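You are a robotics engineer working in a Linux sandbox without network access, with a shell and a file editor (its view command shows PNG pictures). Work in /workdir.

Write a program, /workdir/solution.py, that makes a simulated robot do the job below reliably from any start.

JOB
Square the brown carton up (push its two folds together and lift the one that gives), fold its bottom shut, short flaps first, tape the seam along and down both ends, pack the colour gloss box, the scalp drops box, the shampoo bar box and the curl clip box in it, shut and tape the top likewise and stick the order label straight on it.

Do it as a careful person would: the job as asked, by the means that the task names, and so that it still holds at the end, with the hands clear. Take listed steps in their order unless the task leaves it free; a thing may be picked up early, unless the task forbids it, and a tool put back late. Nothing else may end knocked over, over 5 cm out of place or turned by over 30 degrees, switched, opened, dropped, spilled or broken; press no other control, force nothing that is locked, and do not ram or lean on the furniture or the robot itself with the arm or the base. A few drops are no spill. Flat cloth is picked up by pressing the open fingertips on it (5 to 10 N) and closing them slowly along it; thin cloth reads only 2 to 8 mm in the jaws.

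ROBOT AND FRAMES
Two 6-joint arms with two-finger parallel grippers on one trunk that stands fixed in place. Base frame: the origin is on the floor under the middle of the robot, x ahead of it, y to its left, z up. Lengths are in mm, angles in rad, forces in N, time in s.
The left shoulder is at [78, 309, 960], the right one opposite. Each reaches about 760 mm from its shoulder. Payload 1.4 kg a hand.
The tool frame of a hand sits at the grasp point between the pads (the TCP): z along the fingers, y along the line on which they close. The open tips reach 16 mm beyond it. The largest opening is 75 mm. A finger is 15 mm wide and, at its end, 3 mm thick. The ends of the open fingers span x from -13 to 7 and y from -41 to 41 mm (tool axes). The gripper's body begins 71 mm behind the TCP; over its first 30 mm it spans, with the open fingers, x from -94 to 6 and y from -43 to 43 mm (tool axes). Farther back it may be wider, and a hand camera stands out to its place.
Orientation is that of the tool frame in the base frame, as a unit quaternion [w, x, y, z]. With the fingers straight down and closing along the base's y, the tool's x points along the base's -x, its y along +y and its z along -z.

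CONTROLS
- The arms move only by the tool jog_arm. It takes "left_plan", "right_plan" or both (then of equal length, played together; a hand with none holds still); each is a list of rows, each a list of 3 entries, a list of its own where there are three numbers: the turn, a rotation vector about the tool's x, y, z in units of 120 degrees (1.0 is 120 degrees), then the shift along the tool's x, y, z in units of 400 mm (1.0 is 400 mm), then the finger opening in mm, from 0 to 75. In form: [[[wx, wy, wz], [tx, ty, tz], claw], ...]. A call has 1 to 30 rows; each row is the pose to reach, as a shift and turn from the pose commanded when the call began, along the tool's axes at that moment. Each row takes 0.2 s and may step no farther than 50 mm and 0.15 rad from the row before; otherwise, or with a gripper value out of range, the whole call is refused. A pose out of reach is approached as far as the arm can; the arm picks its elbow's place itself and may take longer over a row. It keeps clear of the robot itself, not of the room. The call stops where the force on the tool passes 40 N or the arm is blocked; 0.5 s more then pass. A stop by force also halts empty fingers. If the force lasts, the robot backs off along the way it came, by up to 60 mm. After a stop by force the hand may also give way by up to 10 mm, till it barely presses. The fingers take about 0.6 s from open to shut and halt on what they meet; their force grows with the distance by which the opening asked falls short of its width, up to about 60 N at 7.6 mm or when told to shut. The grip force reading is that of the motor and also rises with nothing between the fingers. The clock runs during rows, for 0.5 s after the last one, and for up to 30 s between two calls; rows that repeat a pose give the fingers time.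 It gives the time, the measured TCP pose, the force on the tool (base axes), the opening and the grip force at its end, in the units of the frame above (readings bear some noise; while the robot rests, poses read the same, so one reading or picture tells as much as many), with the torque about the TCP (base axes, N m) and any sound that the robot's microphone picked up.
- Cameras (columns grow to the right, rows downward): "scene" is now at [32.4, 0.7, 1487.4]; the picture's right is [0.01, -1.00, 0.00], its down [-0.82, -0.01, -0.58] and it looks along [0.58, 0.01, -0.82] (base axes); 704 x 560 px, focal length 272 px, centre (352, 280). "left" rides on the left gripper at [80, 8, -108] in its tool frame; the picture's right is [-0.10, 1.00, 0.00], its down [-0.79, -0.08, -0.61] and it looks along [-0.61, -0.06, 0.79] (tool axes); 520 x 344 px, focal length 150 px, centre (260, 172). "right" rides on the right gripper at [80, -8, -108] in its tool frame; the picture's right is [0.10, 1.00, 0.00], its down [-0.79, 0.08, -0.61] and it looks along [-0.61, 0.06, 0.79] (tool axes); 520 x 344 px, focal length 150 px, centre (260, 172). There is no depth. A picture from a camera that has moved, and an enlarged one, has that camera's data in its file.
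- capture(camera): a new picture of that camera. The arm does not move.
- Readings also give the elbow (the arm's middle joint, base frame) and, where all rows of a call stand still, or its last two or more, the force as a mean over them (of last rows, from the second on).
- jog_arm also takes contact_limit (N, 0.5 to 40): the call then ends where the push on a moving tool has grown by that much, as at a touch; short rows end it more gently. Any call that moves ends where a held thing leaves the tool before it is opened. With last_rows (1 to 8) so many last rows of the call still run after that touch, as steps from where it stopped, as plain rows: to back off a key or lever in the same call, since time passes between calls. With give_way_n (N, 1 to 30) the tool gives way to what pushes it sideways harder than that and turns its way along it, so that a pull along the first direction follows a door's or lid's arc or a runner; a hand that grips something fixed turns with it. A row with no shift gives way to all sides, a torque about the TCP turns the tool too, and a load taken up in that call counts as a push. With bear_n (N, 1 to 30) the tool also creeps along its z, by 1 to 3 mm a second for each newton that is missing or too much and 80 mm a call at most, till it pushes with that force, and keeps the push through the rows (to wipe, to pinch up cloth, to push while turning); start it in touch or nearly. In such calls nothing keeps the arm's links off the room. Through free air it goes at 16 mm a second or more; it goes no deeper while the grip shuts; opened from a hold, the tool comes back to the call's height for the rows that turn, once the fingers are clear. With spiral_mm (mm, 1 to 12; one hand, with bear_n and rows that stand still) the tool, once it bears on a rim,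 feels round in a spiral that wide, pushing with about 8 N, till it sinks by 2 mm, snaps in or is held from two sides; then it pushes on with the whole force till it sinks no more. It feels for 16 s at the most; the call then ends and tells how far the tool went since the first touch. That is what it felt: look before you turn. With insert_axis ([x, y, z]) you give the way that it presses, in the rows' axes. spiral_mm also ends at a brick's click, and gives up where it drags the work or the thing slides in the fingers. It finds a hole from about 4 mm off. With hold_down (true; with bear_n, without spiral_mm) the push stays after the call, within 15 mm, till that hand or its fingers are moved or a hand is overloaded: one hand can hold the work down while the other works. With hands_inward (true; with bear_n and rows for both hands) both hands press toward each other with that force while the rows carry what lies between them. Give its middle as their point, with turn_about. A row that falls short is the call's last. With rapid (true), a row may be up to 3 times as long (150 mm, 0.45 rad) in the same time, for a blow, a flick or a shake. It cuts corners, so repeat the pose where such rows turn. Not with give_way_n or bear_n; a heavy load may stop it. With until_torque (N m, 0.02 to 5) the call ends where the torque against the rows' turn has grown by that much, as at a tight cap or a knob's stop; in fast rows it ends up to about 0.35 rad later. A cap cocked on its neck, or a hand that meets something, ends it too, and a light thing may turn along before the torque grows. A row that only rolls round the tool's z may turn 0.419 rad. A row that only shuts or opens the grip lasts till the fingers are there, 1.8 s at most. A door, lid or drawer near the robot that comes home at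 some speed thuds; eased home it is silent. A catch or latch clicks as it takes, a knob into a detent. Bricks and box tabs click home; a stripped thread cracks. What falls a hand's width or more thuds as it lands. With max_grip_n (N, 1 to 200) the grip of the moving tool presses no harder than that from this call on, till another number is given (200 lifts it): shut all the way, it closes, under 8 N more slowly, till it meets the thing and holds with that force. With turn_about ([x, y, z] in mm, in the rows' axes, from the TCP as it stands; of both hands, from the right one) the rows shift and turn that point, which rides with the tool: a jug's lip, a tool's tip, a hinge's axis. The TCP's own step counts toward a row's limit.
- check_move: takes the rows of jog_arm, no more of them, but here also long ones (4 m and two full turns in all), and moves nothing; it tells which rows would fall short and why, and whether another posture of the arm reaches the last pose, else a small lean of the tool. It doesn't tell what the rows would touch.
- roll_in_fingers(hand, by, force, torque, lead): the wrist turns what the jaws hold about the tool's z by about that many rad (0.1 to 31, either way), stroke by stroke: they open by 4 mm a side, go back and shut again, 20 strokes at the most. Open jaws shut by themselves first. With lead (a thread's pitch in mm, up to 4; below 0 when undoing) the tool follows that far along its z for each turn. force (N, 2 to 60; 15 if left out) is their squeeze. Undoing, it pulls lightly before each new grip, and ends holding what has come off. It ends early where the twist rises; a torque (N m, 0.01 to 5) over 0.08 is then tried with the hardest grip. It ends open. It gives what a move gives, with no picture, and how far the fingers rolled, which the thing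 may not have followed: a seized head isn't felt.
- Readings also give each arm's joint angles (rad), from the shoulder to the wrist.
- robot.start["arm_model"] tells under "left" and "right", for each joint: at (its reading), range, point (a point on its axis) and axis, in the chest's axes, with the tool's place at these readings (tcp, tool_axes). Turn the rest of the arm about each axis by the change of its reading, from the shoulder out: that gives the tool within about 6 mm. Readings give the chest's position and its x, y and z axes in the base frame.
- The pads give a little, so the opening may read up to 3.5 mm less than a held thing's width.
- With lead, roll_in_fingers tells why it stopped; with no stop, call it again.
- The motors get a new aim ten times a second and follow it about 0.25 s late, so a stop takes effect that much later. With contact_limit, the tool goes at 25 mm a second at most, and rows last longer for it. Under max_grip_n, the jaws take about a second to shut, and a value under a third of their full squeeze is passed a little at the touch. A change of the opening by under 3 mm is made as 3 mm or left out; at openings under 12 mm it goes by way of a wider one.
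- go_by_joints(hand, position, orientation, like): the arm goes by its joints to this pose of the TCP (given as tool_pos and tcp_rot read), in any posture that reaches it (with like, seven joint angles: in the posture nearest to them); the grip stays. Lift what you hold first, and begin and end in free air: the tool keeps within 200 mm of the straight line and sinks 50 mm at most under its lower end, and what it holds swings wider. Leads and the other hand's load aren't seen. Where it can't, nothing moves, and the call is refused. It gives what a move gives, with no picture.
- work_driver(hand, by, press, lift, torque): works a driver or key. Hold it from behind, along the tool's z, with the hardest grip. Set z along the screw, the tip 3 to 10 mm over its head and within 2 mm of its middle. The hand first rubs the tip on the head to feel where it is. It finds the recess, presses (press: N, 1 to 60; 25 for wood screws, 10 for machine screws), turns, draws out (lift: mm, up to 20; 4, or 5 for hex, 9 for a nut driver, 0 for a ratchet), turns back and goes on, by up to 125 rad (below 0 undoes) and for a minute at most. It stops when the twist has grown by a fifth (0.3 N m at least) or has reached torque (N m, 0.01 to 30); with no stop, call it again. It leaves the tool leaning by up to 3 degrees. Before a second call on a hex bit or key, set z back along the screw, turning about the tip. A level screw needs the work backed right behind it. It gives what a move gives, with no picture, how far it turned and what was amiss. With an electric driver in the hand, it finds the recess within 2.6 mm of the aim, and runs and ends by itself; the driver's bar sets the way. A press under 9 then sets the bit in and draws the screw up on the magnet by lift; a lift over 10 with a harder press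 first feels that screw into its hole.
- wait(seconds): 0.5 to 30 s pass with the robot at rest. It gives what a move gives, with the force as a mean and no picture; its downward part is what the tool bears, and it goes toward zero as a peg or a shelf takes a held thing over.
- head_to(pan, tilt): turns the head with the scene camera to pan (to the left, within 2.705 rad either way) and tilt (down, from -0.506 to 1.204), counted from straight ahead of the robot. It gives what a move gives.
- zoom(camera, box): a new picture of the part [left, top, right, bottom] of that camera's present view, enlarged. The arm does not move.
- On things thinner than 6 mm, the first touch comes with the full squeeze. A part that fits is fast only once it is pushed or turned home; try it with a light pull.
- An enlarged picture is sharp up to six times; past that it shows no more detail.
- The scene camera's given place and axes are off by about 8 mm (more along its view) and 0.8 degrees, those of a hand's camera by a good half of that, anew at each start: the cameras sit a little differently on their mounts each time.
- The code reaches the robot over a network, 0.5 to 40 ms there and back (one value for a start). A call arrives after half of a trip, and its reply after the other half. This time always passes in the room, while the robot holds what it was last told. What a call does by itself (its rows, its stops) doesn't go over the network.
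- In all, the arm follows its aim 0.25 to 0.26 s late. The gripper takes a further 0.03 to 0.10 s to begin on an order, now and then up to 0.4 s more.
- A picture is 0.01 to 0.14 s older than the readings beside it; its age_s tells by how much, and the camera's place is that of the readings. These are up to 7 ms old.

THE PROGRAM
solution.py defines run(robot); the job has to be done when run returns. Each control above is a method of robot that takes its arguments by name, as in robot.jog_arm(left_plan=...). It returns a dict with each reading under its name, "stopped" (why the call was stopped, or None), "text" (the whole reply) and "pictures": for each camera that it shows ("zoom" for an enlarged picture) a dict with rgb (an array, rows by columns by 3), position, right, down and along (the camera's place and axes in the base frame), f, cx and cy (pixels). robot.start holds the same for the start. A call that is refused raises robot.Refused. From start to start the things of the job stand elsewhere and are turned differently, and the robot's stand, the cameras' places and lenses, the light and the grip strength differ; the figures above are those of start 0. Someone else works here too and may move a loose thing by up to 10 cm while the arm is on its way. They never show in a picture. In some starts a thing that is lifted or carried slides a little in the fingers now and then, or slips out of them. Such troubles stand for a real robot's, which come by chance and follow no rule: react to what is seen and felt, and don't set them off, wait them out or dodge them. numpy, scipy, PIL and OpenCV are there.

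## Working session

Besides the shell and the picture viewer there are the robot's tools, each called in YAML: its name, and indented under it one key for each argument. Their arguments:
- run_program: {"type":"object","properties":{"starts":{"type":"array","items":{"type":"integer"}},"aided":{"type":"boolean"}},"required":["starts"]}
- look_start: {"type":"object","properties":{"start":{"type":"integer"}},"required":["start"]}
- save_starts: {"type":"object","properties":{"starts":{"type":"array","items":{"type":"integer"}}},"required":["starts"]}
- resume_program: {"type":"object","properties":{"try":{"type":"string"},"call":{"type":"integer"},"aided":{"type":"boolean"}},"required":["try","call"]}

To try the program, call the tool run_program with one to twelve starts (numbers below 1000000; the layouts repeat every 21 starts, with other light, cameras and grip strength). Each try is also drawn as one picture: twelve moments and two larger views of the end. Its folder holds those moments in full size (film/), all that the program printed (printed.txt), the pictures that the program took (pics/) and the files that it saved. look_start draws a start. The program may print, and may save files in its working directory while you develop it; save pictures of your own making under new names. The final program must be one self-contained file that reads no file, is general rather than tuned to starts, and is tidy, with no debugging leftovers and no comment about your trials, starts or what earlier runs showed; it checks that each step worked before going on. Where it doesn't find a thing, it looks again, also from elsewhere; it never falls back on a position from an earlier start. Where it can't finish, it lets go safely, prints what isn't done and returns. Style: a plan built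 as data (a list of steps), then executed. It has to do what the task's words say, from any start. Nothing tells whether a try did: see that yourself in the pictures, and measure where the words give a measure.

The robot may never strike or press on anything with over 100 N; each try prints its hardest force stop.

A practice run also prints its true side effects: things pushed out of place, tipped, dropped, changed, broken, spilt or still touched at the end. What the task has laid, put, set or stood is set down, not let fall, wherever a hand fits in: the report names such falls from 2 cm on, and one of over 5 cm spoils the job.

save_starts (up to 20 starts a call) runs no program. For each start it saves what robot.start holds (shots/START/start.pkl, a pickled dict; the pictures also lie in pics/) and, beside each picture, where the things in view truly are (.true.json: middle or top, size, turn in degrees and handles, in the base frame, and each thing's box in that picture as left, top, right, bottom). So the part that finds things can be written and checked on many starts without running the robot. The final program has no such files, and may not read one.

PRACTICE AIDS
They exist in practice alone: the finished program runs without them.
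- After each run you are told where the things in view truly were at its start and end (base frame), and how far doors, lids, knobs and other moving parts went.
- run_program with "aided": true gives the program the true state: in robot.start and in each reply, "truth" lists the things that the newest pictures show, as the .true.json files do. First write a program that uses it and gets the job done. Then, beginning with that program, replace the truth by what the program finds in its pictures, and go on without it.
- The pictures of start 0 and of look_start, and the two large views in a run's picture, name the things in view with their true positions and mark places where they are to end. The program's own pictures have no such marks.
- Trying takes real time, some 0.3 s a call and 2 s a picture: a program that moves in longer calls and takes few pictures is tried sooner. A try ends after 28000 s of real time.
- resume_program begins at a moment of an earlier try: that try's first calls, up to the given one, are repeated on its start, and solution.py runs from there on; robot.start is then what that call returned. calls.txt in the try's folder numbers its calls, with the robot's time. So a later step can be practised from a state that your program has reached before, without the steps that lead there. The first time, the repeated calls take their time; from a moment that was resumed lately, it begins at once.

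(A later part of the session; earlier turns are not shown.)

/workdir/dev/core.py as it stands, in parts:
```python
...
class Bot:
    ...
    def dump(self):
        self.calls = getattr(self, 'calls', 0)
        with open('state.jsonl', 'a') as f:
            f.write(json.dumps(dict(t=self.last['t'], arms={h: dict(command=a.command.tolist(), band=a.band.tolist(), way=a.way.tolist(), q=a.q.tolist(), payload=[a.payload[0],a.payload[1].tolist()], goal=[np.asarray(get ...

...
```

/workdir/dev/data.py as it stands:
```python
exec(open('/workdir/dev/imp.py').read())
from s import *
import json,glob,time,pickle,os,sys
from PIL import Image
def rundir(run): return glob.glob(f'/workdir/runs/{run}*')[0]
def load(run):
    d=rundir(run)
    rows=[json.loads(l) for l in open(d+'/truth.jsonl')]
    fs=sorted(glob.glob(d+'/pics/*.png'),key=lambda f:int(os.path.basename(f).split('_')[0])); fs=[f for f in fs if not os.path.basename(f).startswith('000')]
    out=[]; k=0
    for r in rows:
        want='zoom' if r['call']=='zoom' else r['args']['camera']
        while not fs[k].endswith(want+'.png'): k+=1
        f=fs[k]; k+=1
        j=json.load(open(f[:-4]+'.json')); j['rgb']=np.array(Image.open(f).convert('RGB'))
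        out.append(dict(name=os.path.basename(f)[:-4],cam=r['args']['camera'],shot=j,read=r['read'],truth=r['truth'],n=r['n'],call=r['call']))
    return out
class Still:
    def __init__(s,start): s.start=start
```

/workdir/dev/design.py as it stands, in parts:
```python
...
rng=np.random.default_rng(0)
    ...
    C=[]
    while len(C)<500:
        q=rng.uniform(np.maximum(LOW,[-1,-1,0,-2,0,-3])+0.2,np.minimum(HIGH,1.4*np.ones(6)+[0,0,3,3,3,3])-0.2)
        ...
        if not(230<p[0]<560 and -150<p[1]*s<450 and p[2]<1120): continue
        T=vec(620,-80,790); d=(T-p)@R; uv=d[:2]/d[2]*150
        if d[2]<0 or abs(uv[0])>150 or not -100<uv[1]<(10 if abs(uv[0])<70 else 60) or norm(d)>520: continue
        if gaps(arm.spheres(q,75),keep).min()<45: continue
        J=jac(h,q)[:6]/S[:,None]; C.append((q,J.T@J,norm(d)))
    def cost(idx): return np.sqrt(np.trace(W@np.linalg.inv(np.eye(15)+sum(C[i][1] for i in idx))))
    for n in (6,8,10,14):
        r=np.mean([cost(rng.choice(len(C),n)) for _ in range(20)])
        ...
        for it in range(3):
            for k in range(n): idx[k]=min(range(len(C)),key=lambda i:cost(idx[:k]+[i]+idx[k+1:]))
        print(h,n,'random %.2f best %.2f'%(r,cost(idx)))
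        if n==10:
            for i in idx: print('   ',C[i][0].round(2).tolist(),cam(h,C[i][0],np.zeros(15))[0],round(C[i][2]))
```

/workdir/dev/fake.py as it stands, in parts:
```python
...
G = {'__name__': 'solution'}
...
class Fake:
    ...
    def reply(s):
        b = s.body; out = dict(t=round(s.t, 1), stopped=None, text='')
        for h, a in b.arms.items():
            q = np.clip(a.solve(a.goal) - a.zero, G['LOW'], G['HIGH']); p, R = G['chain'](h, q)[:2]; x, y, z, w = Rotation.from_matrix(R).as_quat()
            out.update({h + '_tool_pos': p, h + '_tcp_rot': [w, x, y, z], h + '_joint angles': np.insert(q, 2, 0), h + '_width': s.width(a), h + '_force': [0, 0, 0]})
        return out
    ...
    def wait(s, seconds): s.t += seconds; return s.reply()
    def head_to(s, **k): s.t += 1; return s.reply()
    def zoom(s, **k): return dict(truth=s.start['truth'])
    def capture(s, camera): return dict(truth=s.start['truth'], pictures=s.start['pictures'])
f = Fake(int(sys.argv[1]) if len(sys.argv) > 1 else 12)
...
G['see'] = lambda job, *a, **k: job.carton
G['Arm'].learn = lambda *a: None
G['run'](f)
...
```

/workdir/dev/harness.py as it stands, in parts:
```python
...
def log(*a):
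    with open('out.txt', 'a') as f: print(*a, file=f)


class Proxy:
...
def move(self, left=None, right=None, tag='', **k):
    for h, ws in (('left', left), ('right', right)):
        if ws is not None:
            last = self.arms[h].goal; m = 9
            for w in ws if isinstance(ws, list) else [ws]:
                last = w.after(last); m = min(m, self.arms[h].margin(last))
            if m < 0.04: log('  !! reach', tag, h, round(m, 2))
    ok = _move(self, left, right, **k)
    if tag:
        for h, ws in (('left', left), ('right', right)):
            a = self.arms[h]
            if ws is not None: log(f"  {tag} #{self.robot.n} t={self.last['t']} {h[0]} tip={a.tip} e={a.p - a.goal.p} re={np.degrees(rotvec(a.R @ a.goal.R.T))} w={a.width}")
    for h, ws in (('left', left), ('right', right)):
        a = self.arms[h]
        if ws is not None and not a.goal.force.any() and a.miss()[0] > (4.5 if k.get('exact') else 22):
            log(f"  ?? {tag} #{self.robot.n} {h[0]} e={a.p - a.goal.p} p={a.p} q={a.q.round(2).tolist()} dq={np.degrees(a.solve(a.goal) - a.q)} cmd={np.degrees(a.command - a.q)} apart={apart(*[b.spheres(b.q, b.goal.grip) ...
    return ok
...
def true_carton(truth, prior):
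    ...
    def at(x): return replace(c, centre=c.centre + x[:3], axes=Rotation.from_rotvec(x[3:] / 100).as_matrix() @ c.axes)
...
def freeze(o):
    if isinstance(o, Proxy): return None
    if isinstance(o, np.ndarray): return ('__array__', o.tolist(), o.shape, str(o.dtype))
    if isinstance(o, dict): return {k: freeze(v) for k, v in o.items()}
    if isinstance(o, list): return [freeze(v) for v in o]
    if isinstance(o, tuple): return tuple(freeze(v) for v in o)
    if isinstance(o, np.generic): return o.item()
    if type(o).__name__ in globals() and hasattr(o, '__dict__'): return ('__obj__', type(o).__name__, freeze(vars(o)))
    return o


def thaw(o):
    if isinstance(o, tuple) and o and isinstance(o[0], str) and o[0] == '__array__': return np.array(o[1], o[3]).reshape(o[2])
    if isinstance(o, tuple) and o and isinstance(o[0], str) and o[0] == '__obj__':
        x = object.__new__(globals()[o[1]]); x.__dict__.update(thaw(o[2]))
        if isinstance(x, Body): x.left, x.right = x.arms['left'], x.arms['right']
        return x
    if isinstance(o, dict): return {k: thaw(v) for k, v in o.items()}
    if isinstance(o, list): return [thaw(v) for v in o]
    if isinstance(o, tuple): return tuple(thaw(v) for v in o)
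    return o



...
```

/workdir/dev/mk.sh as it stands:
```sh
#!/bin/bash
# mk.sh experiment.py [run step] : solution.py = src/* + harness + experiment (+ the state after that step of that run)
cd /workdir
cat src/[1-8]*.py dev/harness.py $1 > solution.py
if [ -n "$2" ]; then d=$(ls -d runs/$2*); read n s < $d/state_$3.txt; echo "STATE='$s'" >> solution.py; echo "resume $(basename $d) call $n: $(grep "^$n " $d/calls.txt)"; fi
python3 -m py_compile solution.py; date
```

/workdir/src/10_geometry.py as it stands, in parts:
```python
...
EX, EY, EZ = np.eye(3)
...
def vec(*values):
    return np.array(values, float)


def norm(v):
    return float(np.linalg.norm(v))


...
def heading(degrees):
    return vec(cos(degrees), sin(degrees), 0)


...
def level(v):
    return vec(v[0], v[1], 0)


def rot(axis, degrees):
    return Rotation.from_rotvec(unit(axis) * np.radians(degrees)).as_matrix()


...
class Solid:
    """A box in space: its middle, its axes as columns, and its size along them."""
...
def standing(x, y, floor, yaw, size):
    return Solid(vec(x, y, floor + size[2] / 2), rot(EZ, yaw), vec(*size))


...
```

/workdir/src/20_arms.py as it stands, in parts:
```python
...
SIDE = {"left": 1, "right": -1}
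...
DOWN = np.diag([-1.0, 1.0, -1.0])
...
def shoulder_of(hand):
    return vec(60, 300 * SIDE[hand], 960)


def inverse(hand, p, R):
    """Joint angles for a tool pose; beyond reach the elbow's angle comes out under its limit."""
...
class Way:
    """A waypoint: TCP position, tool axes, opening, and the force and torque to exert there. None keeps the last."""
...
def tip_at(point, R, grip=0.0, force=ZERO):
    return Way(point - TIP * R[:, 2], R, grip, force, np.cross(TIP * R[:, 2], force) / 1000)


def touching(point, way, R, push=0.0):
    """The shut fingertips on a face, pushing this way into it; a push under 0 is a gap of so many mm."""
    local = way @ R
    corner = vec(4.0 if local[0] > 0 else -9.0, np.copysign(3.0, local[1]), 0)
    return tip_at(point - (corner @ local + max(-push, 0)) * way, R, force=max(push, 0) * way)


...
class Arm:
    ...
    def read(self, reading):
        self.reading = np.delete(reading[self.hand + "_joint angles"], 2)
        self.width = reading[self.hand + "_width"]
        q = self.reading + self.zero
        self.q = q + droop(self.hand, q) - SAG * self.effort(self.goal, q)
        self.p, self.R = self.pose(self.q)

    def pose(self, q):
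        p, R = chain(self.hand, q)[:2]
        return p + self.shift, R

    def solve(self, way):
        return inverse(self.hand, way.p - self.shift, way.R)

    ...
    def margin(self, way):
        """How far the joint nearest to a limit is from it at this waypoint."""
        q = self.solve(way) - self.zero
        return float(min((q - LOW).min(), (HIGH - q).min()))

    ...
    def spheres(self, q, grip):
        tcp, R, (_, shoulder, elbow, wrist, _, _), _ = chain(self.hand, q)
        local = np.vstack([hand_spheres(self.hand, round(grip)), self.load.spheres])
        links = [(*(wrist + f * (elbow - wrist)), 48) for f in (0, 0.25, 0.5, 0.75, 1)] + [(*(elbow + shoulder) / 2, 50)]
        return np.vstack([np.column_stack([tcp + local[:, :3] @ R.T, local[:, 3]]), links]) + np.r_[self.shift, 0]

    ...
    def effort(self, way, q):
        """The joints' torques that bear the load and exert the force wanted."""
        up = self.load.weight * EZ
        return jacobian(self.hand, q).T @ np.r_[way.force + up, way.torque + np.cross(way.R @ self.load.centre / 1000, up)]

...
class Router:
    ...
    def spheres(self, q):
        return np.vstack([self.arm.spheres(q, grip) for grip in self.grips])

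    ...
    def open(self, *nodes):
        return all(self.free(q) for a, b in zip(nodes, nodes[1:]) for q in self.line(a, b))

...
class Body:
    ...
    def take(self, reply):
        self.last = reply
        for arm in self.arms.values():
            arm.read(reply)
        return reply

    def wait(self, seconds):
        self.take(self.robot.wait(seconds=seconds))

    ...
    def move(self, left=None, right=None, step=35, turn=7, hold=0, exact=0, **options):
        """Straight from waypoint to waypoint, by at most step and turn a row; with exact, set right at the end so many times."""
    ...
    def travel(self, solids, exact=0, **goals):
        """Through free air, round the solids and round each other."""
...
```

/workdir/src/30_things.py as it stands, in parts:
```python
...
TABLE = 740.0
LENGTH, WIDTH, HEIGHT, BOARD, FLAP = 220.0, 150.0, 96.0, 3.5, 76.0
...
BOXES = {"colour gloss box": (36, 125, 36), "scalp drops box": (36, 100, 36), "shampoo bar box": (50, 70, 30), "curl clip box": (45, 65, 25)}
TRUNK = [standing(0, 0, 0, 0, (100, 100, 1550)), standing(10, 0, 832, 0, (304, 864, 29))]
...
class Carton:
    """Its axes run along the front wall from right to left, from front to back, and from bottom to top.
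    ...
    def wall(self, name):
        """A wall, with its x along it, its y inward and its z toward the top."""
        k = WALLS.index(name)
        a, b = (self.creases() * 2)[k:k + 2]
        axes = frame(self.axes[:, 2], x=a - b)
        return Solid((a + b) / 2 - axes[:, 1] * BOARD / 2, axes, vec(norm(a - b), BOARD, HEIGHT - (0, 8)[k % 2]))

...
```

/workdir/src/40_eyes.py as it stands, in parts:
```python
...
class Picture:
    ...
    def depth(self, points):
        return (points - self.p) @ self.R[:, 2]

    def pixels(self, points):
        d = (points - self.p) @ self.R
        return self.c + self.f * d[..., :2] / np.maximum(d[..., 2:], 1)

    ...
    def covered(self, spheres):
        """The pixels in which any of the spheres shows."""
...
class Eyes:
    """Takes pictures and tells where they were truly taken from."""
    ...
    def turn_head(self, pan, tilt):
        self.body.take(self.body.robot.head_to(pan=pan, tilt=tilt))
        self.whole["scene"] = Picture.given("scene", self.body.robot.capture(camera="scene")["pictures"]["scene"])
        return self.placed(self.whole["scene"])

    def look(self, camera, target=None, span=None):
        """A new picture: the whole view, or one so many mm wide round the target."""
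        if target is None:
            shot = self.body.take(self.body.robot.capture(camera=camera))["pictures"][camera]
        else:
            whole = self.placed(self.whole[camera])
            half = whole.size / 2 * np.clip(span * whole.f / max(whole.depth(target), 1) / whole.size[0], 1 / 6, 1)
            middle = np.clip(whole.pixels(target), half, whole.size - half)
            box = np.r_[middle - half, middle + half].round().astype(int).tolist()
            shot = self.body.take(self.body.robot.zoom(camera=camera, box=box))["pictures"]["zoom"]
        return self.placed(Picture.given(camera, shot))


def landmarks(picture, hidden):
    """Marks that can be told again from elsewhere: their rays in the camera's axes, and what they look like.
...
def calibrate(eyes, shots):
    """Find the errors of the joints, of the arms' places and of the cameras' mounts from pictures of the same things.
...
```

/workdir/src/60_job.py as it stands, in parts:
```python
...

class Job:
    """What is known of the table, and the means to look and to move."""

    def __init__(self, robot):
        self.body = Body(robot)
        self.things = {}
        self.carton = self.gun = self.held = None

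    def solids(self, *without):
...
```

```bash
cd /workdir; python3 - <<'E'
s=open('dev/design.py').read()
s=s.replace("while len(C)<500:","while len(C)<700:")
s=s.replace('''        T=vec(620,-80,790); d=(T-p)@R; uv=d[:2]/d[2]*150
        if d[2]<0 or abs(uv[0])>150 or not -100<uv[1]<(10 if abs(uv[0])<70 else 60) or norm(d)>520: continue
''','''        P=replace(e.whole[h],p=p,R=R); pts=np.array([(x,y,z) for x in (680,780) for y in (-100,-230,-360) for z in (800,920)]+[(x,y,770) for x in (450,600) for y in (0,150)],float)
        uv=P.pixels(pts); vis=(P.depth(pts)>0)&(uv>25).all(1)&(uv<P.size-25).all(1)&~((abs(uv[:,0]-260)<120)&(uv[:,1]>165))
        d=vec(650,-120,800)-p
        if vis[:12].sum()<10 or (h=='left' and vis[12:].sum()<3) or norm(d)>500: continue
''')
s=s.replace("for n in (6,8,10,14):","for n in (10,):")
s=s.replace("key=lambda i:cost(idx[:k]+[i]+idx[k+1:]))","key=lambda i:cost(idx[:k]+[i]+idx[k+1:])+10*(min(np.abs(C[i][0]-C[j][0]).max() for j in idx[:k]+idx[k+1:])<0.45))")
s=s.replace("            for i in idx: print","""            from itertools import permutations
            park=inverse(h,vec(170,560*s,1000),rot(EZ,60*s)@DOWN); Q=[C[i][0] for i in idx]
            def L(o): 
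                t=[park]+[Q[i] for i in o]+[park]; return np.abs(np.diff(t,axis=0)).max(1).sum()
            o=list(range(n))
            for it in range(20000):
                i,j=sorted(rng.integers(n,size=2)); o2=o[:i]+o[i:j+1][::-1]+o[j+1:] if it%2 else o[:i]+o[i+1:j+1]+[o[i]]+o[j+1:]
                if L(o2)<L(o)+0.3*rng.random()*(1-it/15000): o=o2
            idx=[idx[i] for i in o]; print(L(o),park.round(2).tolist())
            for i in idx: print""")
open('dev/design.py','w').write(s)
E
time python3 dev/design.py; head -c 1500 runs/031_start12/truth.jsonl | tail -c 900
```

```text
left 10 random 1.66 best 1.13
15.407328802965147 [-1.15, 0.21, 1.51, 1.42, 1.57, -0.11]
    [-0.17, 1.2, 0.63, 1.24, 0.41, 0.94] [ 507.2  285.1 1037.2] 491
    [0.65, 0.6, 0.86, 1.3, 1.88, 1.24] [ 340.8  -27.2 1093.6] 436
    [1.05, 0.82, 0.94, 1.23, 2.56, 1.65] [ 290.9 -142.1  945. ] 388
    [0.08, 0.31, 2.66, -1.27, 0.78, 1.67] [277.  154.1 980.6] 497
    [0.52, -0.03, 2.76, -1.2, 1.46, 1.48] [ 241.    47.6 1007.8] 488
    [-0.1, 0.48, 2.34, -1.15, 0.32, -1.11] [531.9 327.5 913.6] 477
    [0.19, 0.12, 2.8, -1.2, 0.72, -1.73] [430.4 264.9 997.7] 485
    [1.13, 0.95, 1.13, 1.23, 2.78, -0.91] [ 317.7  -31.3 1061.8] 432
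    [1.05, 0.77, 1.2, 1.23, 2.18, -0.58] [ 315.8   43.5 1036. ] 441
    [0.29, 0.54, 1.44, 1.2, 1.06, -1.67] [483.1 257.6 959.2] 442
right 10 random 1.75 best 1.13
16.149500347373497 [-1.15, 0.21, 1.51, 1.42, 1.57, -0.11]
    [-0.62, 0.75, 1.43, 1.29, 0.66, 0.88] [ 397.2 -416.6 1052.1] 464
    [-0.55, 0.41, 2.07, 1.02, 0.35, 1.37] [ 364.9 -374.5 1074.6] 471
    [0.73, 0.9, 0.85, 1.14, 2.18, 0.29] [361.9 -44.  976.7] 346
    [0.76, 0.84, 0.61, 0.91, 2.85, 1.85] [ 521.7  110.4 1100.5] 400
    [-0.04, 0.09, 2.51, -1.25, 0.61, 1.37] [ 301.2 -191.7 1015.5] 416
    [0.81, -0.22, 2.81, -1.15, 2.08, 0.88] [243.9 -32.8 976. ] 451
    [0.24, -0.02, 2.81, -1.29, 2.4, -0.73] [ 287.  -350.   929.5] 449
    [1.11, 0.28, 2.61, -0.99, 2.8, -1.69] [ 234.2 -164.9 1018.9] 472
    [0.72, 0.55, 1.76, 1.19, 2.91, -1.71] [ 428.8  -92.  1084.1] 361
    [0.11, 0.36, 1.23, 1.32, 1.51, -1.21] [ 426.3 -375.9 1117. ] 465
 angles": [-1.045, 0.255, 0.0, 1.63, 1.278, 1.58, -0.257], "right_elbow": [103.1, -375.1, 1216.0]}, "truth": [{"name": "brown carton", "centre": [440.0, -145.0, 742.0], "size": [220.0, 96.0, 4.0], "yaw": -90.0, "tilt": 0, "foot_top_z": [740.0, 743.0]}, {"name": "colour gloss box", "centre": [359.0, 245.0, 758.0], "size": [36.0, 125.0, 36.0], "yaw": 14.0, "tilt": 0, "foot_top_z": [740.0, 776.0]}, {"name": "brown carton inside", "top": [398.0, -145.0, 818.0], "size": [208.0, 138.0], "yaw": -90.0}, {"name": "scalp drops box", "centre": [491.0, 96.0, 758.0], "size": [36.0, 100.0, 36.0], "yaw": 84.0, "tilt": 0, "foot_top_z": [740.0, 776.0]}, {"name": "shampoo bar box", "centre": [310.0, 81.0, 755.0], "size": [50.0, 70.0, 30.0], "yaw": -53.0, "tilt": 0, "foot_top_z": [740.0, 770.0]}, {"name": "curl clip box", "centre": [533.0, 201.0, 752.0], "size": [45.0, 65.0, 25.0], "yaw": -28.0, "tilt":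 0,
real	2m4.845s
user	1m47.552s
sys	0m0.276s
```

```bash
cd /workdir; cat > src/62_survey.py <<'E'
# ---------------------------------------------------------------- the first look round

# Joint angles that show the table from many sides and tell each joint's error from the others', well above what lies there.
POSTURES = {
    "left": [(-0.17, 1.2, 0.63, 1.24, 0.41, 0.94), (0.65, 0.6, 0.86, 1.3, 1.88, 1.24), (1.05, 0.82, 0.94, 1.23, 2.56, 1.65),
             (0.08, 0.31, 2.66, -1.27, 0.78, 1.67), (0.52, -0.03, 2.76, -1.2, 1.46, 1.48), (-0.1, 0.48, 2.34, -1.15, 0.32, -1.11),
             (0.19, 0.12, 2.8, -1.2, 0.72, -1.73), (1.13, 0.95, 1.13, 1.23, 2.78, -0.91), (1.05, 0.77, 1.2, 1.23, 2.18, -0.58),
             (0.29, 0.54, 1.44, 1.2, 1.06, -1.67)],
    "right": [(-0.62, 0.75, 1.43, 1.29, 0.66, 0.88), (-0.55, 0.41, 2.07, 1.02, 0.35, 1.37), (0.73, 0.9, 0.85, 1.14, 2.18, 0.29),
              (0.76, 0.84, 0.61, 0.91, 2.85, 1.85), (-0.04, 0.09, 2.51, -1.25, 0.61, 1.37), (0.81, -0.22, 2.81, -1.15, 2.08, 0.88),
              (0.24, -0.02, 2.81, -1.29, 2.4, -0.73), (1.11, 0.28, 2.61, -0.99, 2.8, -1.69), (0.72, 0.55, 1.76, 1.19, 2.91, -1.71),
              (0.11, 0.36, 1.23, 1.32, 1.51, -1.21)]}
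UNSEEN = TRUNK + [standing(800, 0, 0, 0, (1150, 2000, 835)), standing(800, -250, 0, 0, (440, 700, 1030))]


def find_own_errors(job):
    body, eyes = job.body, job.eyes

    def shot(picture):
        arm = body.arms.get(picture.camera)
        return picture, arm and arm.reading, landmarks(picture, picture.covered(body.spheres()))

    body.travel(UNSEEN, **PARKED)
    eyes.turn_head(-0.15, 0.95)
    shots = [shot(eyes.look("scene", vec(*spot), 620)) for spot in ((720, -230, 860), (560, 100, 770), (500, -420, 760))]
    for hand, postures in POSTURES.items():
        for q in postures:
            body.travel(UNSEEN, **{hand: Way(*body.arms[hand].pose(q))})
            shots.append(shot(eyes.look(hand)))
        body.travel(UNSEEN, **{hand: PARKED[hand]})
    met = calibrate(eyes, shots)
    log('met', met)
E
python3 - <<'E'
s=open('/workdir/src/60_job.py').read()
s=s.replace('''class Job:''','''PARKED = {hand: Way(vec(170, 560 * side, 1000), rot(EZ, 60 * side) @ DOWN) for hand, side in SIDE.items()}


class Job:''')
s=s.replace("        self.things = {}\n","        self.eyes = Eyes(self.body)\n        self.things = {}\n")
open('/workdir/src/60_job.py','w').write(s)
s=open('/workdir/src/20_arms.py').read()
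s=s.replace('''    def wait(self, seconds):''','''    def spheres(self):
        return np.vstack([arm.spheres(arm.q, arm.width) for arm in self.arms.values()])

    def wait(self, seconds):''')
open('/workdir/src/20_arms.py','w').write(s)
h=open('/workdir/dev/harness.py').read()
h=h.replace("""    if isinstance(o, np.ndarray): return""","""    if isinstance(o, Eyes): return ('__obj__', 'Eyes', freeze(dict(mounts=o.mounts, whole={k: replace(p, rgb=p.rgb.shape) for k, p in o.whole.items()})))
    if isinstance(o, np.ndarray): return""")
h=h.replace("""        if isinstance(x, Body): x.left""","""        if isinstance(x, Picture): x.rgb = np.zeros(x.rgb, np.uint8)
        if isinstance(x, Job) and hasattr(x, 'eyes'): x.eyes.body = x.body
        if isinstance(x, Body): x.left""")
h=h.replace("cmd={np.degrees(a.command - a.q)}","cmd={np.degrees(a.command - a.reading)}")
open('/workdir/dev/harness.py','w').write(h)
f=open('/workdir/dev/fake.py').read()
f=f.replace("q = np.clip(a.solve(a.goal) - a.zero, G['LOW'], G['HIGH'])","q = a.solve(a.goal); q = np.clip(q - a.zero - G['droop'](h, q) + G['SAG'] * a.effort(a.goal, q), G['LOW'], G['HIGH'])")
f=f.replace("    def head_to(","    def go_by_joints(s, **k): s.t += 0.7; return s.reply()\n    def head_to(")
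f=f.replace("def zoom(s, **k): return dict(truth=s.start['truth'])","def zoom(s, camera, box): return dict(s.reply(), truth=s.start['truth'], pictures=dict(zoom=s.start['pictures'][camera]))")
f=f.replace("def capture(s, camera): return dict(truth","def capture(s, camera): return dict(s.reply(), truth")
f=f.replace("G['Arm'].learn","G['landmarks'] = G['calibrate'] = lambda *a: None\nG['Arm'].learn")
open('/workdir/dev/fake.py','w').write(f)
E
cat > dev/x19.py <<'E'
def true_things(job):
    T={t['name']:t for t in job.body.robot.start['truth']}
    for spot in ((720,-230,860),(560,100,770),(560,-560,760),(450,-230,750)):
        job.eyes.look('scene',vec(*spot),620); T.update({t['name']:t for t in job.body.robot.truth})
    json.dump(T,open('layout.json','w'))
    for k in list(BOXES) + ['label feeder', 'carton leaflet', 'red tape gun']:
        if k in T: job.things[k] = Solid(vec(*T[k]['centre']), rot(EZ, T[k]['yaw']), vec(*T[k]['size']))
        else: log('no truth',k)
    job.gun=job.things.pop('red tape gun',Solid(vec(560, -600, 769), rot(EZ, 10), vec(307, 125, 58)))
    job.things.setdefault('carton leaflet', standing(769, -240, TABLE, -90, (420, 193, 265)))
    a = heading(T['brown carton']['yaw'] + 180)
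    prior = Carton(vec(*T['brown carton']['centre']) - 75 * a, np.column_stack([a, EZ, np.cross(a, EZ)]), 2.0)
    job.carton = true_carton(list(T.values()), prior)[0]
    for h,a in job.body.arms.items(): log(h,np.degrees(a.zero),a.shift)
    job.eyes.look('scene',vec(*T['order label']['centre']),260)
def touches(job):
    body=job.body; spot=job.carton.wall('back').at(0,-BOARD/2,0)
    for h in SIDE:
        for dy,R in ((55,DOWN),(55,rot(EZ,80*SIDE[h])@DOWN)):
            p=spot+dy*job.carton.along*(1.6 if h=='left' else -1); p[2]=TABLE+10
            R=max((rot(np.cross(EZ,level(p-shoulder_of(h))),-l)@R for l in (0,15,30,40)),key=lambda R:min(0.25,body.arms[h].margin(tip_at(p,R)))-R[2,2]/50)
            if body.arms[h].margin(tip_at(p,R))<0.1: continue
            job.travel(**{h:tip_at(p+25*EZ,R)}); body.move(**{h:tip_at(p+8*EZ,R)},exact=1)
            body.move(**{h:touching(p-2*EZ,-EZ,R,4)},step=4,hold=3)
            a=body.arms[h]; low=min((a.tip+a.R@vec(x,y,0))[2] for x in (4,-9) for y in (3,-3))
            rel=(a.tip-job.carton.wall('back').centre)@job.carton.wall('back').axes
            log('touch',h,a.tip,round(low-(job.carton.wall('back').centre[2]+1.75+rel[0]*job.carton.wall('back').axes[2,0]),1),'lean',round(np.degrees(np.arccos(-R[2,2]))))
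            job.eyes.look(h); body.move(**{h:tip_at(p+40*EZ,R)})
        job.travel(**{h:PARKED[h]})
STEPS=[('cal',find_own_errors),('truth',true_things),('touch',touches)]
E
dev/mk.sh dev/x19.py; python3 dev/fake.py 12 | cut -c1-200
```

```text
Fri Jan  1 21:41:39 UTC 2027
met None
== cal done #77 t=134.0 cpu=1.3
no truth carton leaflet
no truth red tape gun
left [0. 0. 0. 0. 0. 0.] [0. 0. 0.]
right [0. 0. 0. 0. 0. 0.] [0. 0. 0.]
== truth done #82 t=134.0 cpu=0.1
touch left [ 440.  -207.   750.4] -4.6 lean 30
touch right [ 440. -350.  748.] -4.9 lean 0
touch right [ 440. -350.  748.] -4.9 lean 0
== touch done #106 t=177.5 cpu=0.4
```

run_program:
  starts: [0,2,20]
  aided: true

```text
start 0: the program ran to its end; ended at 7 s after 6 calls; force stops 0; side effects: none; picture: runs/059_start0/film.png
truly, at the start (base frame, mm): brown carton middle [491.0, -202.0, 742.0], turned -85.0 degrees; colour gloss box middle [469.0, 212.0, 758.0], turned -174.0 degrees; brown carton inside top [450.0, -205.0, 818.0], turned -85.0 degrees; scalp drops box middle [612.0, 56.0, 758.0], turned 120.0 degrees; shampoo bar box middle [480.0, 15.0, 755.0], turned 3.0 degrees; curl clip box middle [655.0, -87.0, 752.0], turned 7.0 degrees; order label middle [744.0, 87.0, 815.0], turned -78.0 degrees; brown carton left bottom flap middle [406.0, -174.0, 748.0], turned to 0.0 degrees (shut 90.0, open 0.0); brown carton front bottom flap middle [405.0, -209.0, 742.0], turned to 0.0 degrees (shut 90.0, open 0.0); brown carton back bottom flap middle [418.0, -359.0, 751.0], turned to 0.0 degrees (shut 90.0, open 0.0); brown carton left wall middle [488.0, -167.0, 748.0], turned to 2.0 degrees (shut 90.0, open 0.0); brown carton back wall middle [504.0, -351.0,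 751.0], turned to 178.0 degrees (shut 90.0, open 0.0); brown carton left top flap middle [571.0, -160.0, 748.0], turned to 0.0 degrees (shut 90.0, open 0.0); brown carton front top flap middle [577.0, -195.0, 742.0], turned to 0.0 degrees (shut 90.0, open 0.0); brown carton back top flap middle [590.0, -344.0, 751.0], turned to 0.0 degrees (shut 90.0, open 0.0)
truly, at the end (base frame, mm): brown carton middle [491.0, -202.0, 742.0], turned -85.0 degrees; colour gloss box middle [469.0, 212.0, 758.0], turned -174.0 degrees; brown carton inside top [450.0, -205.0, 818.0], turned -85.0 degrees; scalp drops box middle [612.0, 56.0, 758.0], turned 120.0 degrees; shampoo bar box middle [480.0, 15.0, 755.0], turned 3.0 degrees; curl clip box middle [655.0, -87.0, 752.0], turned 7.0 degrees; order label middle [744.0, 87.0, 815.0], turned -78.0 degrees; brown carton right bottom flap middle [425.0, -393.0, 744.0], turned to -0.0 degrees (shut 90.0, open 0.0); brown carton back bottom flap middle [418.0, -359.0, 751.0], turned to 0.0 degrees (shut 90.0, open 0.0)
truly, parts that move: brown carton left bottom flap turns from 90 (shut) to 0 (open) degrees: 0 at the start, 0 to 0 on the way, 0 at the end; brown carton front bottom flap turns from 90 (shut) to 0 (open) degrees: 0 at the start, 0 to 0 on the way, 0 at the end; brown carton back bottom flap turns from 90 (shut) to 0 (open) degrees: 0 at the start, 0 to 0 on the way, 0 at the end; brown carton left wall turns from 90 (shut) to 0 (open) degrees: 2 at the start, 2 to 2 on the way, 2 at the end; brown carton back wall turns from 90 (shut) to 0 (open) degrees: 178 at the start, 178 to 178 on the way, 178 at the end; brown carton left top flap turns from 90 (shut) to 0 (open) degrees: 0 at the start, 0 to 0 on the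 way, 0 at the end; brown carton front top flap turns from 90 (shut) to 0 (open) degrees: 0 at the start, 0 to 0 on the way, 0 at the end; brown carton back top flap turns from 90 (shut) to 0 (open) degrees: 0 at the start, 0 to 0 on the way, 0 at the end
failed in cal

start 2: the program ran to its end; ended at 8 s after 6 calls; force stops 0; side effects: none; picture: runs/059_start2/film.png
truly, at the start (base frame, mm): colour gloss box middle [455.0, 114.0, 758.0], turned 17.0 degrees; brown carton inside top [401.0, -78.0, 818.0], turned -108.0 degrees; scalp drops box middle [368.0, 259.0, 758.0], turned 26.0 degrees; shampoo bar box middle [314.0, 108.0, 755.0], turned -84.0 degrees; curl clip box middle [550.0, 255.0, 752.0], turned 34.0 degrees; order label middle [617.0, 116.0, 815.0], turned -85.0 degrees; brown carton front bottom flap middle [359.0, -64.0, 742.0], turned to 0.0 degrees (shut 90.0, open 0.0); brown carton left bottom flap middle [374.0, -32.0, 748.0], turned to 0.0 degrees (shut 90.0, open 0.0); brown carton back bottom flap middle [312.0, -206.0, 751.0], turned to 0.0 degrees (shut 90.0, open 0.0); brown carton left wall middle [452.0, -57.0, 748.0], turned to 2.0 degrees (shut 90.0, open 0.0); brown carton back wall middle [394.0, -233.0, 751.0], turned to 178.0 degrees (shut 90.0, open 0.0); label feeder middle [643.0, 118.0, 777.0], turned -85.0 degrees; brown carton left top flap middle [530.0, -83.0, 748.0], turned to 0.0 degrees (shut 90.0, open 0.0); brown carton front top flap middle [523.0, -118.0, 742.0], turned to 0.0 degrees (shut 90.0, open 0.0); brown carton back top flap middle [476.0, -260.0, 751.0], turned to 0.0 degrees (shut 90.0, open 0.0)
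truly, at the end (base frame, mm): colour gloss box middle [455.0, 114.0, 758.0], turned 17.0 degrees; brown carton inside top [401.0, -78.0, 818.0], turned -108.0 degrees; scalp drops box middle [368.0, 259.0, 758.0], turned 26.0 degrees; shampoo bar box middle [314.0, 108.0, 755.0], turned -84.0 degrees; curl clip box middle [550.0, 255.0, 752.0], turned 34.0 degrees; order label middle [617.0, 116.0, 815.0], turned -85.0 degrees; red tape gun middle [462.0, -486.0, 769.0], turned -1.0 degrees; brown carton right bottom flap middle [305.0, -241.0, 744.0], turned to -0.0 degrees (shut 90.0, open 0.0); brown carton right wall middle [383.0, -267.0, 744.0], turned to 2.0 degrees (shut 90.0, open 0.0)
truly, parts that move: brown carton front bottom flap turns from 90 (shut) to 0 (open) degrees: 0 at the start, 0 to 0 on the way, 0 at the end; brown carton left bottom flap turns from 90 (shut) to 0 (open) degrees: 0 at the start, 0 to 0 on the way, 0 at the end; brown carton back bottom flap turns from 90 (shut) to 0 (open) degrees: 0 at the start, 0 to 0 on the way, 0 at the end; brown carton left wall turns from 90 (shut) to 0 (open) degrees: 2 at the start, 2 to 2 on the way, 2 at the end; brown carton back wall turns from 90 (shut) to 0 (open) degrees: 178 at the start, 178 to 178 on the way, 178 at the end; brown carton left top flap turns from 90 (shut) to 0 (open) degrees: 0 at the start, 0 to 0 on the way, 0 at the end; brown carton front top flap turns from 90 (shut) to 0 (open) degrees: 0 at the start, 0 to 0 on the way, 0 at the end; brown carton back top flap turns from 90 (shut) to 0 (open) degrees: 0 at the start, 0 to 0 on the way, 0 at the end
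failed in cal

start 20: the program ran to its end; ended at 8 s after 6 calls; force stops 0; side effects: none; picture: runs/059_start20/film.png
truly, at the start (base frame, mm): colour gloss box middle [607.0, 288.0, 758.0], turned 67.0 degrees; brown carton inside top [449.0, -101.0, 818.0], turned -87.0 degrees; scalp drops box middle [439.0, 116.0, 758.0], turned -58.0 degrees; shampoo bar box middle [409.0, 302.0, 755.0], turned 130.0 degrees; curl clip box middle [590.0, 114.0, 752.0], turned -81.0 degrees; order label middle [700.0, 107.0, 815.0], turned -84.0 degrees; brown carton left bottom flap middle [407.0, -68.0, 748.0], turned to 0.0 degrees (shut 90.0, open 0.0); brown carton front bottom flap middle [405.0, -104.0, 742.0], turned to 0.0 degrees (shut 90.0, open 0.0); brown carton back bottom flap middle [412.0, -253.0, 751.0], turned to 0.0 degrees (shut 90.0, open 0.0); brown carton left wall middle [489.0, -64.0, 748.0], turned to 2.0 degrees (shut 90.0, open 0.0); brown carton back wall middle [498.0, -249.0, 751.0], turned to 178.0 degrees (shut 90.0, open 0.0); brown carton left top flap middle [572.0, -60.0, 748.0], turned to 0.0 degrees (shut 90.0, open 0.0); label feeder middle [726.0, 110.0, 777.0], turned -84.0 degrees; brown carton back top flap middle [585.0, -245.0, 751.0], turned to 0.0 degrees (shut 90.0, open 0.0)
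truly, at the end (base frame, mm): colour gloss box middle [607.0, 288.0, 758.0], turned 67.0 degrees; brown carton inside top [449.0, -101.0, 818.0], turned -87.0 degrees; scalp drops box middle [439.0, 116.0, 758.0], turned -58.0 degrees; shampoo bar box middle [409.0, 302.0, 755.0], turned 130.0 degrees; curl clip box middle [590.0, 114.0, 752.0], turned -81.0 degrees; order label middle [700.0, 107.0, 815.0], turned -84.0 degrees; brown carton right bottom flap middle [418.0, -288.0, 744.0], turned to -0.0 degrees (shut 90.0, open 0.0)
truly, parts that move: brown carton left bottom flap turns from 90 (shut) to 0 (open) degrees: 0 at the start, 0 to 0 on the way, 0 at the end; brown carton front bottom flap turns from 90 (shut) to 0 (open) degrees: 0 at the start, 0 to 0 on the way, 0 at the end; brown carton back bottom flap turns from 90 (shut) to 0 (open) degrees: 0 at the start, 0 to 0 on the way, 0 at the end; brown carton left wall turns from 90 (shut) to 0 (open) degrees: 2 at the start, 2 to 2 on the way, 2 at the end; brown carton back wall turns from 90 (shut) to 0 (open) degrees: 178 at the start, 178 to 178 on the way, 178 at the end; brown carton left top flap turns from 90 (shut) to 0 (open) degrees: 0 at the start, 0 to 0 on the way, 0 at the end; brown carton back top flap turns from 90 (shut) to 0 (open) degrees: 0 at the start, 0 to 0 on the way, 0 at the end; brown carton right bottom flap turns from 90 (shut) to 0 (open) degrees: -0 at the start, -0 to -0 on the way, -0 at the end
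failed in cal
```

```bash
cd /workdir; for d in $(ls -d runs/* | tail -3); do echo $d; cat $d/out.txt | cut -c1-260; done
```

```text
runs/059_start0
Traceback (most recent call last):
  File "solution.py", line 1524, in run
    step(job, *args)
    ~~~~^^^^^^^^^^^^
  File "solution.py", line 913, in find_own_errors
    shots = [shot(eyes.look("scene", vec(*spot), 620)) for spot in ((720, -230, 860), (560, 100, 770), (500, -420, 760))]
                  ~~~~~~~~~^^^^^^^^^^^^^^^^^^^^^^^^^^
  File "solution.py", line 723, in look
    shot = self.body.take(self.body.robot.zoom(camera=camera, box=box))["pictures"]["zoom"]
           ~~~~~~~~~~~~~~^^^^^^^^^^^^^^^^^^^^^^^^^^^^^^^^^^^^^^^^^^^^^^
  File "solution.py", line 435, in take
    arm.read(reply)
    ~~~~~~~~^^^^^^^
  File "solution.py", line 283, in read
    self.reading = np.delete(reading[self.hand + "_joint angles"], 2)
                             ~~~~~~~^^^^^^^^^^^^^^^^^^^^^^^^^^^^^
KeyError: 'left_joint angles'

runs/059_start2
Traceback (most recent call last):
  File "solution.py", line 1524, in run
    step(job, *args)
    ~~~~^^^^^^^^^^^^
  File "solution.py", line 913, in find_own_errors
    shots = [shot(eyes.look("scene", vec(*spot), 620)) for spot in ((720, -230, 860), (560, 100, 770), (500, -420, 760))]
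                  ~~~~~~~~~^^^^^^^^^^^^^^^^^^^^^^^^^^
  File "solution.py", line 723, in look
    shot = self.body.take(self.body.robot.zoom(camera=camera, box=box))["pictures"]["zoom"]
           ~~~~~~~~~~~~~~^^^^^^^^^^^^^^^^^^^^^^^^^^^^^^^^^^^^^^^^^^^^^^
  File "solution.py", line 435, in take
    arm.read(reply)
    ~~~~~~~~^^^^^^^
  File "solution.py", line 283, in read
    self.reading = np.delete(reading[self.hand + "_joint angles"], 2)
                             ~~~~~~~^^^^^^^^^^^^^^^^^^^^^^^^^^^^^
KeyError: 'left_joint angles'

runs/059_start20
Traceback (most recent call last):
  File "solution.py", line 1524, in run
    step(job, *args)
    ~~~~^^^^^^^^^^^^
  File "solution.py", line 913, in find_own_errors
    shots = [shot(eyes.look("scene", vec(*spot), 620)) for spot in ((720, -230, 860), (560, 100, 770), (500, -420, 760))]
                  ~~~~~~~~~^^^^^^^^^^^^^^^^^^^^^^^^^^
  File "solution.py", line 723, in look
    shot = self.body.take(self.body.robot.zoom(camera=camera, box=box))["pictures"]["zoom"]
           ~~~~~~~~~~~~~~^^^^^^^^^^^^^^^^^^^^^^^^^^^^^^^^^^^^^^^^^^^^^^
  File "solution.py", line 435, in take
    arm.read(reply)
    ~~~~~~~~^^^^^^^
  File "solution.py", line 283, in read
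    self.reading = np.delete(reading[self.hand + "_joint angles"], 2)
                             ~~~~~~~^^^^^^^^^^^^^^^^^^^^^^^^^^^^^
KeyError: 'left_joint angles'
```

```bash
cd /workdir; python3 - <<'E'
s=open('/workdir/src/40_eyes.py').read()
s=s.replace('''        if target is None:
            shot = self.body.take(self.body.robot.capture(camera=camera))["pictures"][camera]
''','''        if camera in SIDE:
            self.body.wait(0.5)
        if target is None:
            shot = self.body.robot.capture(camera=camera)["pictures"][camera]
''')
s=s.replace('self.body.take(self.body.robot.zoom(camera=camera, box=box))["pictures"]','self.body.robot.zoom(camera=camera, box=box)["pictures"]')
open('/workdir/src/40_eyes.py','w').write(s)
E
dev/mk.sh dev/x19.py
```

```text
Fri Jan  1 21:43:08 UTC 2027
```

run_program:
  starts: [0,2,20]
  aided: true

```text
start 0: the program ran to its end; ended at 201 s after 122 calls; force stops 0; side effects: none; picture: runs/060_start0/film.png
truly, at the start (base frame, mm): brown carton middle [491.0, -202.0, 742.0], turned -85.0 degrees; colour gloss box middle [469.0, 212.0, 758.0], turned -174.0 degrees; brown carton inside top [450.0, -205.0, 818.0], turned -85.0 degrees; scalp drops box middle [612.0, 56.0, 758.0], turned 120.0 degrees; shampoo bar box middle [480.0, 15.0, 755.0], turned 3.0 degrees; curl clip box middle [655.0, -87.0, 752.0], turned 7.0 degrees; order label middle [744.0, 87.0, 815.0], turned -78.0 degrees; brown carton left bottom flap middle [406.0, -174.0, 748.0], turned to 0.0 degrees (shut 90.0, open 0.0); brown carton front bottom flap middle [405.0, -209.0, 742.0], turned to 0.0 degrees (shut 90.0, open 0.0); brown carton back bottom flap middle [418.0, -359.0, 751.0], turned to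 0.0 degrees (shut 90.0, open 0.0); brown carton left wall middle [488.0, -167.0, 748.0], turned to 2.0 degrees (shut 90.0, open 0.0); brown carton back wall middle [504.0, -351.0, 751.0], turned to 178.0 degrees (shut 90.0, open 0.0); brown carton left top flap middle [571.0, -160.0, 748.0], turned to 0.0 degrees (shut 90.0, open 0.0); brown carton front top flap middle [577.0, -195.0, 742.0], turned to 0.0 degrees (shut 90.0, open 0.0); brown carton back top flap middle [590.0, -344.0, 751.0], turned to 0.0 degrees (shut 90.0, open 0.0)
truly, at the end (base frame, mm): brown carton middle [492.0, -202.0, 742.0], turned -85.0 degrees; colour gloss box middle [469.0, 212.0, 758.0], turned -174.0 degrees; brown carton inside top [450.0, -205.0, 818.0], turned -85.0 degrees; scalp drops box middle [612.0, 56.0, 758.0], turned 120.0 degrees; shampoo bar box middle [480.0, 15.0, 755.0], turned 3.0 degrees; curl clip box middle [655.0, -87.0, 752.0], turned 7.0 degrees; order label middle [744.0, 87.0, 815.0], turned -78.0 degrees; brown carton right bottom flap middle [425.0, -393.0, 744.0], turned to 0.0 degrees (shut 90.0, open 0.0); brown carton back bottom flap middle [418.0, -358.0, 751.0], turned to 0.0 degrees (shut 90.0, open 0.0)
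truly, parts that move: brown carton left bottom flap turns from 90 (shut) to 0 (open) degrees: 0 at the start, 0 to 0 on the way, 0 at the end; brown carton front bottom flap turns from 90 (shut) to 0 (open) degrees: 0 at the start, 0 to 0 on the way, -0 at the end; brown carton back bottom flap turns from 90 (shut) to 0 (open) degrees: 0 at the start, 0 to 0 on the way, 0 at the end; brown carton left wall turns from 90 (shut) to 0 (open) degrees: 2 at the start, 2 to 2 on the way, 2 at the end; brown carton back wall turns from 90 (shut) to 0 (open) degrees: 178 at the start, 178 to 178 on the way, 178 at the end; brown carton left top flap turns from 90 (shut) to 0 (open) degrees: 0 at the start, 0 to 0 on the way, 0 at the end; brown carton front top flap turns from 90 (shut) to 0 (open) degrees: 0 at the start, 0 to 0 on the way, -0 at the end; brown carton back top flap turns from 90 (shut) to 0 (open) degrees: 0 at the start, 0 to 0 on the way, 0 at the end

start 2: the program ran to its end; ended at 220 s after 132 calls; force stops 0; side effects: none; picture: runs/060_start2/film.png
truly, at the start (base frame, mm): colour gloss box middle [455.0, 114.0, 758.0], turned 17.0 degrees; brown carton inside top [401.0, -78.0, 818.0], turned -108.0 degrees; scalp drops box middle [368.0, 259.0, 758.0], turned 26.0 degrees; shampoo bar box middle [314.0, 108.0, 755.0], turned -84.0 degrees; curl clip box middle [550.0, 255.0, 752.0], turned 34.0 degrees; order label middle [617.0, 116.0, 815.0], turned -85.0 degrees; brown carton front bottom flap middle [359.0, -64.0, 742.0], turned to 0.0 degrees (shut 90.0, open 0.0); brown carton left bottom flap middle [374.0, -32.0, 748.0], turned to 0.0 degrees (shut 90.0, open 0.0); brown carton back bottom flap middle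 [312.0, -206.0, 751.0], turned to 0.0 degrees (shut 90.0, open 0.0); brown carton left wall middle [452.0, -57.0, 748.0], turned to 2.0 degrees (shut 90.0, open 0.0); brown carton back wall middle [394.0, -233.0, 751.0], turned to 178.0 degrees (shut 90.0, open 0.0); label feeder middle [643.0, 118.0, 777.0], turned -85.0 degrees; brown carton left top flap middle [530.0, -83.0, 748.0], turned to 0.0 degrees (shut 90.0, open 0.0); brown carton front top flap middle [523.0, -118.0, 742.0], turned to 0.0 degrees (shut 90.0, open 0.0); brown carton back top flap middle [476.0, -260.0, 751.0], turned to 0.0 degrees (shut 90.0, open 0.0)
truly, at the end (base frame, mm): brown carton middle [442.0, -91.0, 742.0], turned -109.0 degrees; colour gloss box middle [455.0, 114.0, 758.0], turned 17.0 degrees; brown carton inside top [403.0, -78.0, 818.0], turned -109.0 degrees; scalp drops box middle [368.0, 259.0, 758.0], turned 26.0 degrees; shampoo bar box middle [314.0, 108.0, 755.0], turned -84.0 degrees; curl clip box middle [550.0, 255.0, 752.0], turned 34.0 degrees; order label middle [617.0, 116.0, 815.0], turned -85.0 degrees; red tape gun middle [462.0, -486.0, 769.0], turned -1.0 degrees; brown carton right bottom flap middle [304.0, -239.0, 744.0], turned to 0.0 degrees (shut 90.0, open 0.0); brown carton right wall middle [382.0, -266.0, 744.0], turned to 2.0 degrees (shut 90.0, open 0.0)
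truly, parts that move: brown carton front bottom flap turns from 90 (shut) to 0 (open) degrees: 0 at the start, 0 to 0 on the way, 0 at the end; brown carton left bottom flap turns from 90 (shut) to 0 (open) degrees: 0 at the start, 0 to 0 on the way, 0 at the end; brown carton back bottom flap turns from 90 (shut) to 0 (open) degrees: 0 at the start, 0 to 0 on the way, 0 at the end; brown carton left wall turns from 90 (shut) to 0 (open) degrees: 2 at the start, 2 to 2 on the way, 2 at the end; brown carton back wall turns from 90 (shut) to 0 (open) degrees: 178 at the start, 178 to 178 on the way, 178 at the end; brown carton left top flap turns from 90 (shut) to 0 (open) degrees: 0 at the start, 0 to 0 on the way, 0 at the end; brown carton front top flap turns from 90 (shut) to 0 (open) degrees: 0 at the start, 0 to 0 on the way, 0 at the end; brown carton back top flap turns from 90 (shut) to 0 (open) degrees: 0 at the start, 0 to 0 on the way, 0 at the end

start 20: the program ran to its end; ended at 222 s after 132 calls; force stops 0; side effects: none; picture: runs/060_start20/film.png
truly, at the start (base frame, mm): colour gloss box middle [607.0, 288.0, 758.0], turned 67.0 degrees; brown carton inside top [449.0, -101.0, 818.0], turned -87.0 degrees; scalp drops box middle [439.0, 116.0, 758.0], turned -58.0 degrees; shampoo bar box middle [409.0, 302.0, 755.0], turned 130.0 degrees; curl clip box middle [590.0, 114.0, 752.0], turned -81.0 degrees; order label middle [700.0, 107.0, 815.0], turned -84.0 degrees; brown carton left bottom flap middle [407.0, -68.0, 748.0], turned to 0.0 degrees (shut 90.0, open 0.0); brown carton front bottom flap middle [405.0, -104.0, 742.0], turned to 0.0 degrees (shut 90.0, open 0.0); brown carton back bottom flap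 middle [412.0, -253.0, 751.0], turned to 0.0 degrees (shut 90.0, open 0.0); brown carton left wall middle [489.0, -64.0, 748.0], turned to 2.0 degrees (shut 90.0, open 0.0); brown carton back wall middle [498.0, -249.0, 751.0], turned to 178.0 degrees (shut 90.0, open 0.0); brown carton left top flap middle [572.0, -60.0, 748.0], turned to 0.0 degrees (shut 90.0, open 0.0); label feeder middle [726.0, 110.0, 777.0], turned -84.0 degrees; brown carton back top flap middle [585.0, -245.0, 751.0], turned to 0.0 degrees (shut 90.0, open 0.0)
truly, at the end (base frame, mm): brown carton middle [492.0, -98.0, 742.0], turned -88.0 degrees; colour gloss box middle [607.0, 288.0, 758.0], turned 67.0 degrees; brown carton inside top [450.0, -100.0, 818.0], turned -88.0 degrees; scalp drops box middle [439.0, 116.0, 758.0], turned -58.0 degrees; shampoo bar box middle [409.0, 302.0, 755.0], turned 130.0 degrees; curl clip box middle [590.0, 114.0, 752.0], turned -81.0 degrees; order label middle [700.0, 107.0, 815.0], turned -84.0 degrees; brown carton right bottom flap middle [416.0, -286.0, 744.0], turned to 0.0 degrees (shut 90.0, open 0.0)
truly, parts that move: brown carton left bottom flap turns from 90 (shut) to 0 (open) degrees: 0 at the start, 0 to 0 on the way, 0 at the end; brown carton front bottom flap turns from 90 (shut) to 0 (open) degrees: 0 at the start, 0 to 0 on the way, 0 at the end; brown carton back bottom flap turns from 90 (shut) to 0 (open) degrees: 0 at the start, 0 to 0 on the way, 0 at the end; brown carton left wall turns from 90 (shut) to 0 (open) degrees: 2 at the start, 2 to 2 on the way, 2 at the end; brown carton back wall turns from 90 (shut) to 0 (open) degrees: 178 at the start, 178 to 178 on the way, 178 at the end; brown carton left top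 flap turns from 90 (shut) to 0 (open) degrees: 0 at the start, 0 to 0 on the way, 0 at the end; brown carton back top flap turns from 90 (shut) to 0 (open) degrees: 0 at the start, 0 to 0 on the way, 0 at the end; brown carton front top flap turns from 90 (shut) to 0 (open) degrees: 0 at the start, 0 to 0 on the way, 0 at the end
```

```bash
cd /workdir; for d in $(ls -d runs/* | tail -3); do echo $d; cat $d/out.txt | cut -c1-260; done
```

```text
runs/060_start0
met [ 589  195   66  298 1384 1271 1010 1480  360  616 1292  990  394 1106  980 1673  734 1135 1549 1340 1331  824 1111]
== cal done #97 t=163.8 cpu=15.1
no truth label feeder
no truth carton leaflet
no truth red tape gun
left [-0.2  0.5  0.9  2.   1.8  4.1] [ 5.2 -1.7  0.9]
right [-0.4  1.4 -0.4 -2.  -3.3 -0.5] [-8.1 -9.9  1.3]
== truth done #102 t=163.8 cpu=0.1
touch right [ 504.4 -407.   736.6] -16.4 lean 0
touch right [ 500.4 -404.6  736.8] -16.3 lean 0
== touch done #122 t=200.9 cpu=0.2
runs/060_start2
met [ 855  330  281  699 1400 1127  783 1018  213  487  802  900  430  833  898 1606 1021 1266 1667 1213 1345  912  966]
== cal done #97 t=164.7 cpu=12.7
no truth carton leaflet
left [-0.2  0.1 -0.1 -0.2 -0.1 -1.8] [-7.   2.4  1.4]
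right [-0.2  0.6 -1.1  1.2 -0.   0.8] [-2.6  1.6 -0.1]
== truth done #102 t=164.7 cpu=0.1
touch left [ 421.7 -148.9  754. ] -1.0 lean 30
touch right [ 376.2 -286.1  746.7] -6.2 lean 0
touch right [ 372.5 -284.8  747.9] -5.1 lean 0
== touch done #132 t=220.3 cpu=0.4
runs/060_start20
met [ 937  385  128  949 1446 1184 1377 1595  376  916  898 1070  514  984  843 1319  783 1300 1375 1219 1207  744 1185]
== cal done #97 t=163.6 cpu=15.0
no truth carton leaflet
no truth red tape gun
left [ 0.4  0.5  0.1  2.1  0.7 -1.4] [ 7.4 -0.7 -2.1]
right [ 0.9  0.4 -0.1  0.4  4.   0.1] [-0.4  2.7 -0.8]
== truth done #102 t=163.6 cpu=0.1
  ??  #107 l e=[ 10.8 -10.4  21.6] p=[ 499.1 -165.6  793.4] q=[0.77, 1.32, 0.55, 0.69, 1.55, 0.77] dq=[-0.  -0.   3.6  0.  -0.1  0.1] cmd=[ 0.4 -1.3  2.3 -1.4  0.9  0.7] apart=360 trunk=81
touch left [ 491.4 -162.8  748. ] -7.0 lean 30
touch right [ 498.3 -304.4  741.1] -11.9 lean 0
touch right [ 496.4 -305.   740.8] -12.2 lean 0
== touch done #132 t=222.5 cpu=0.4
```

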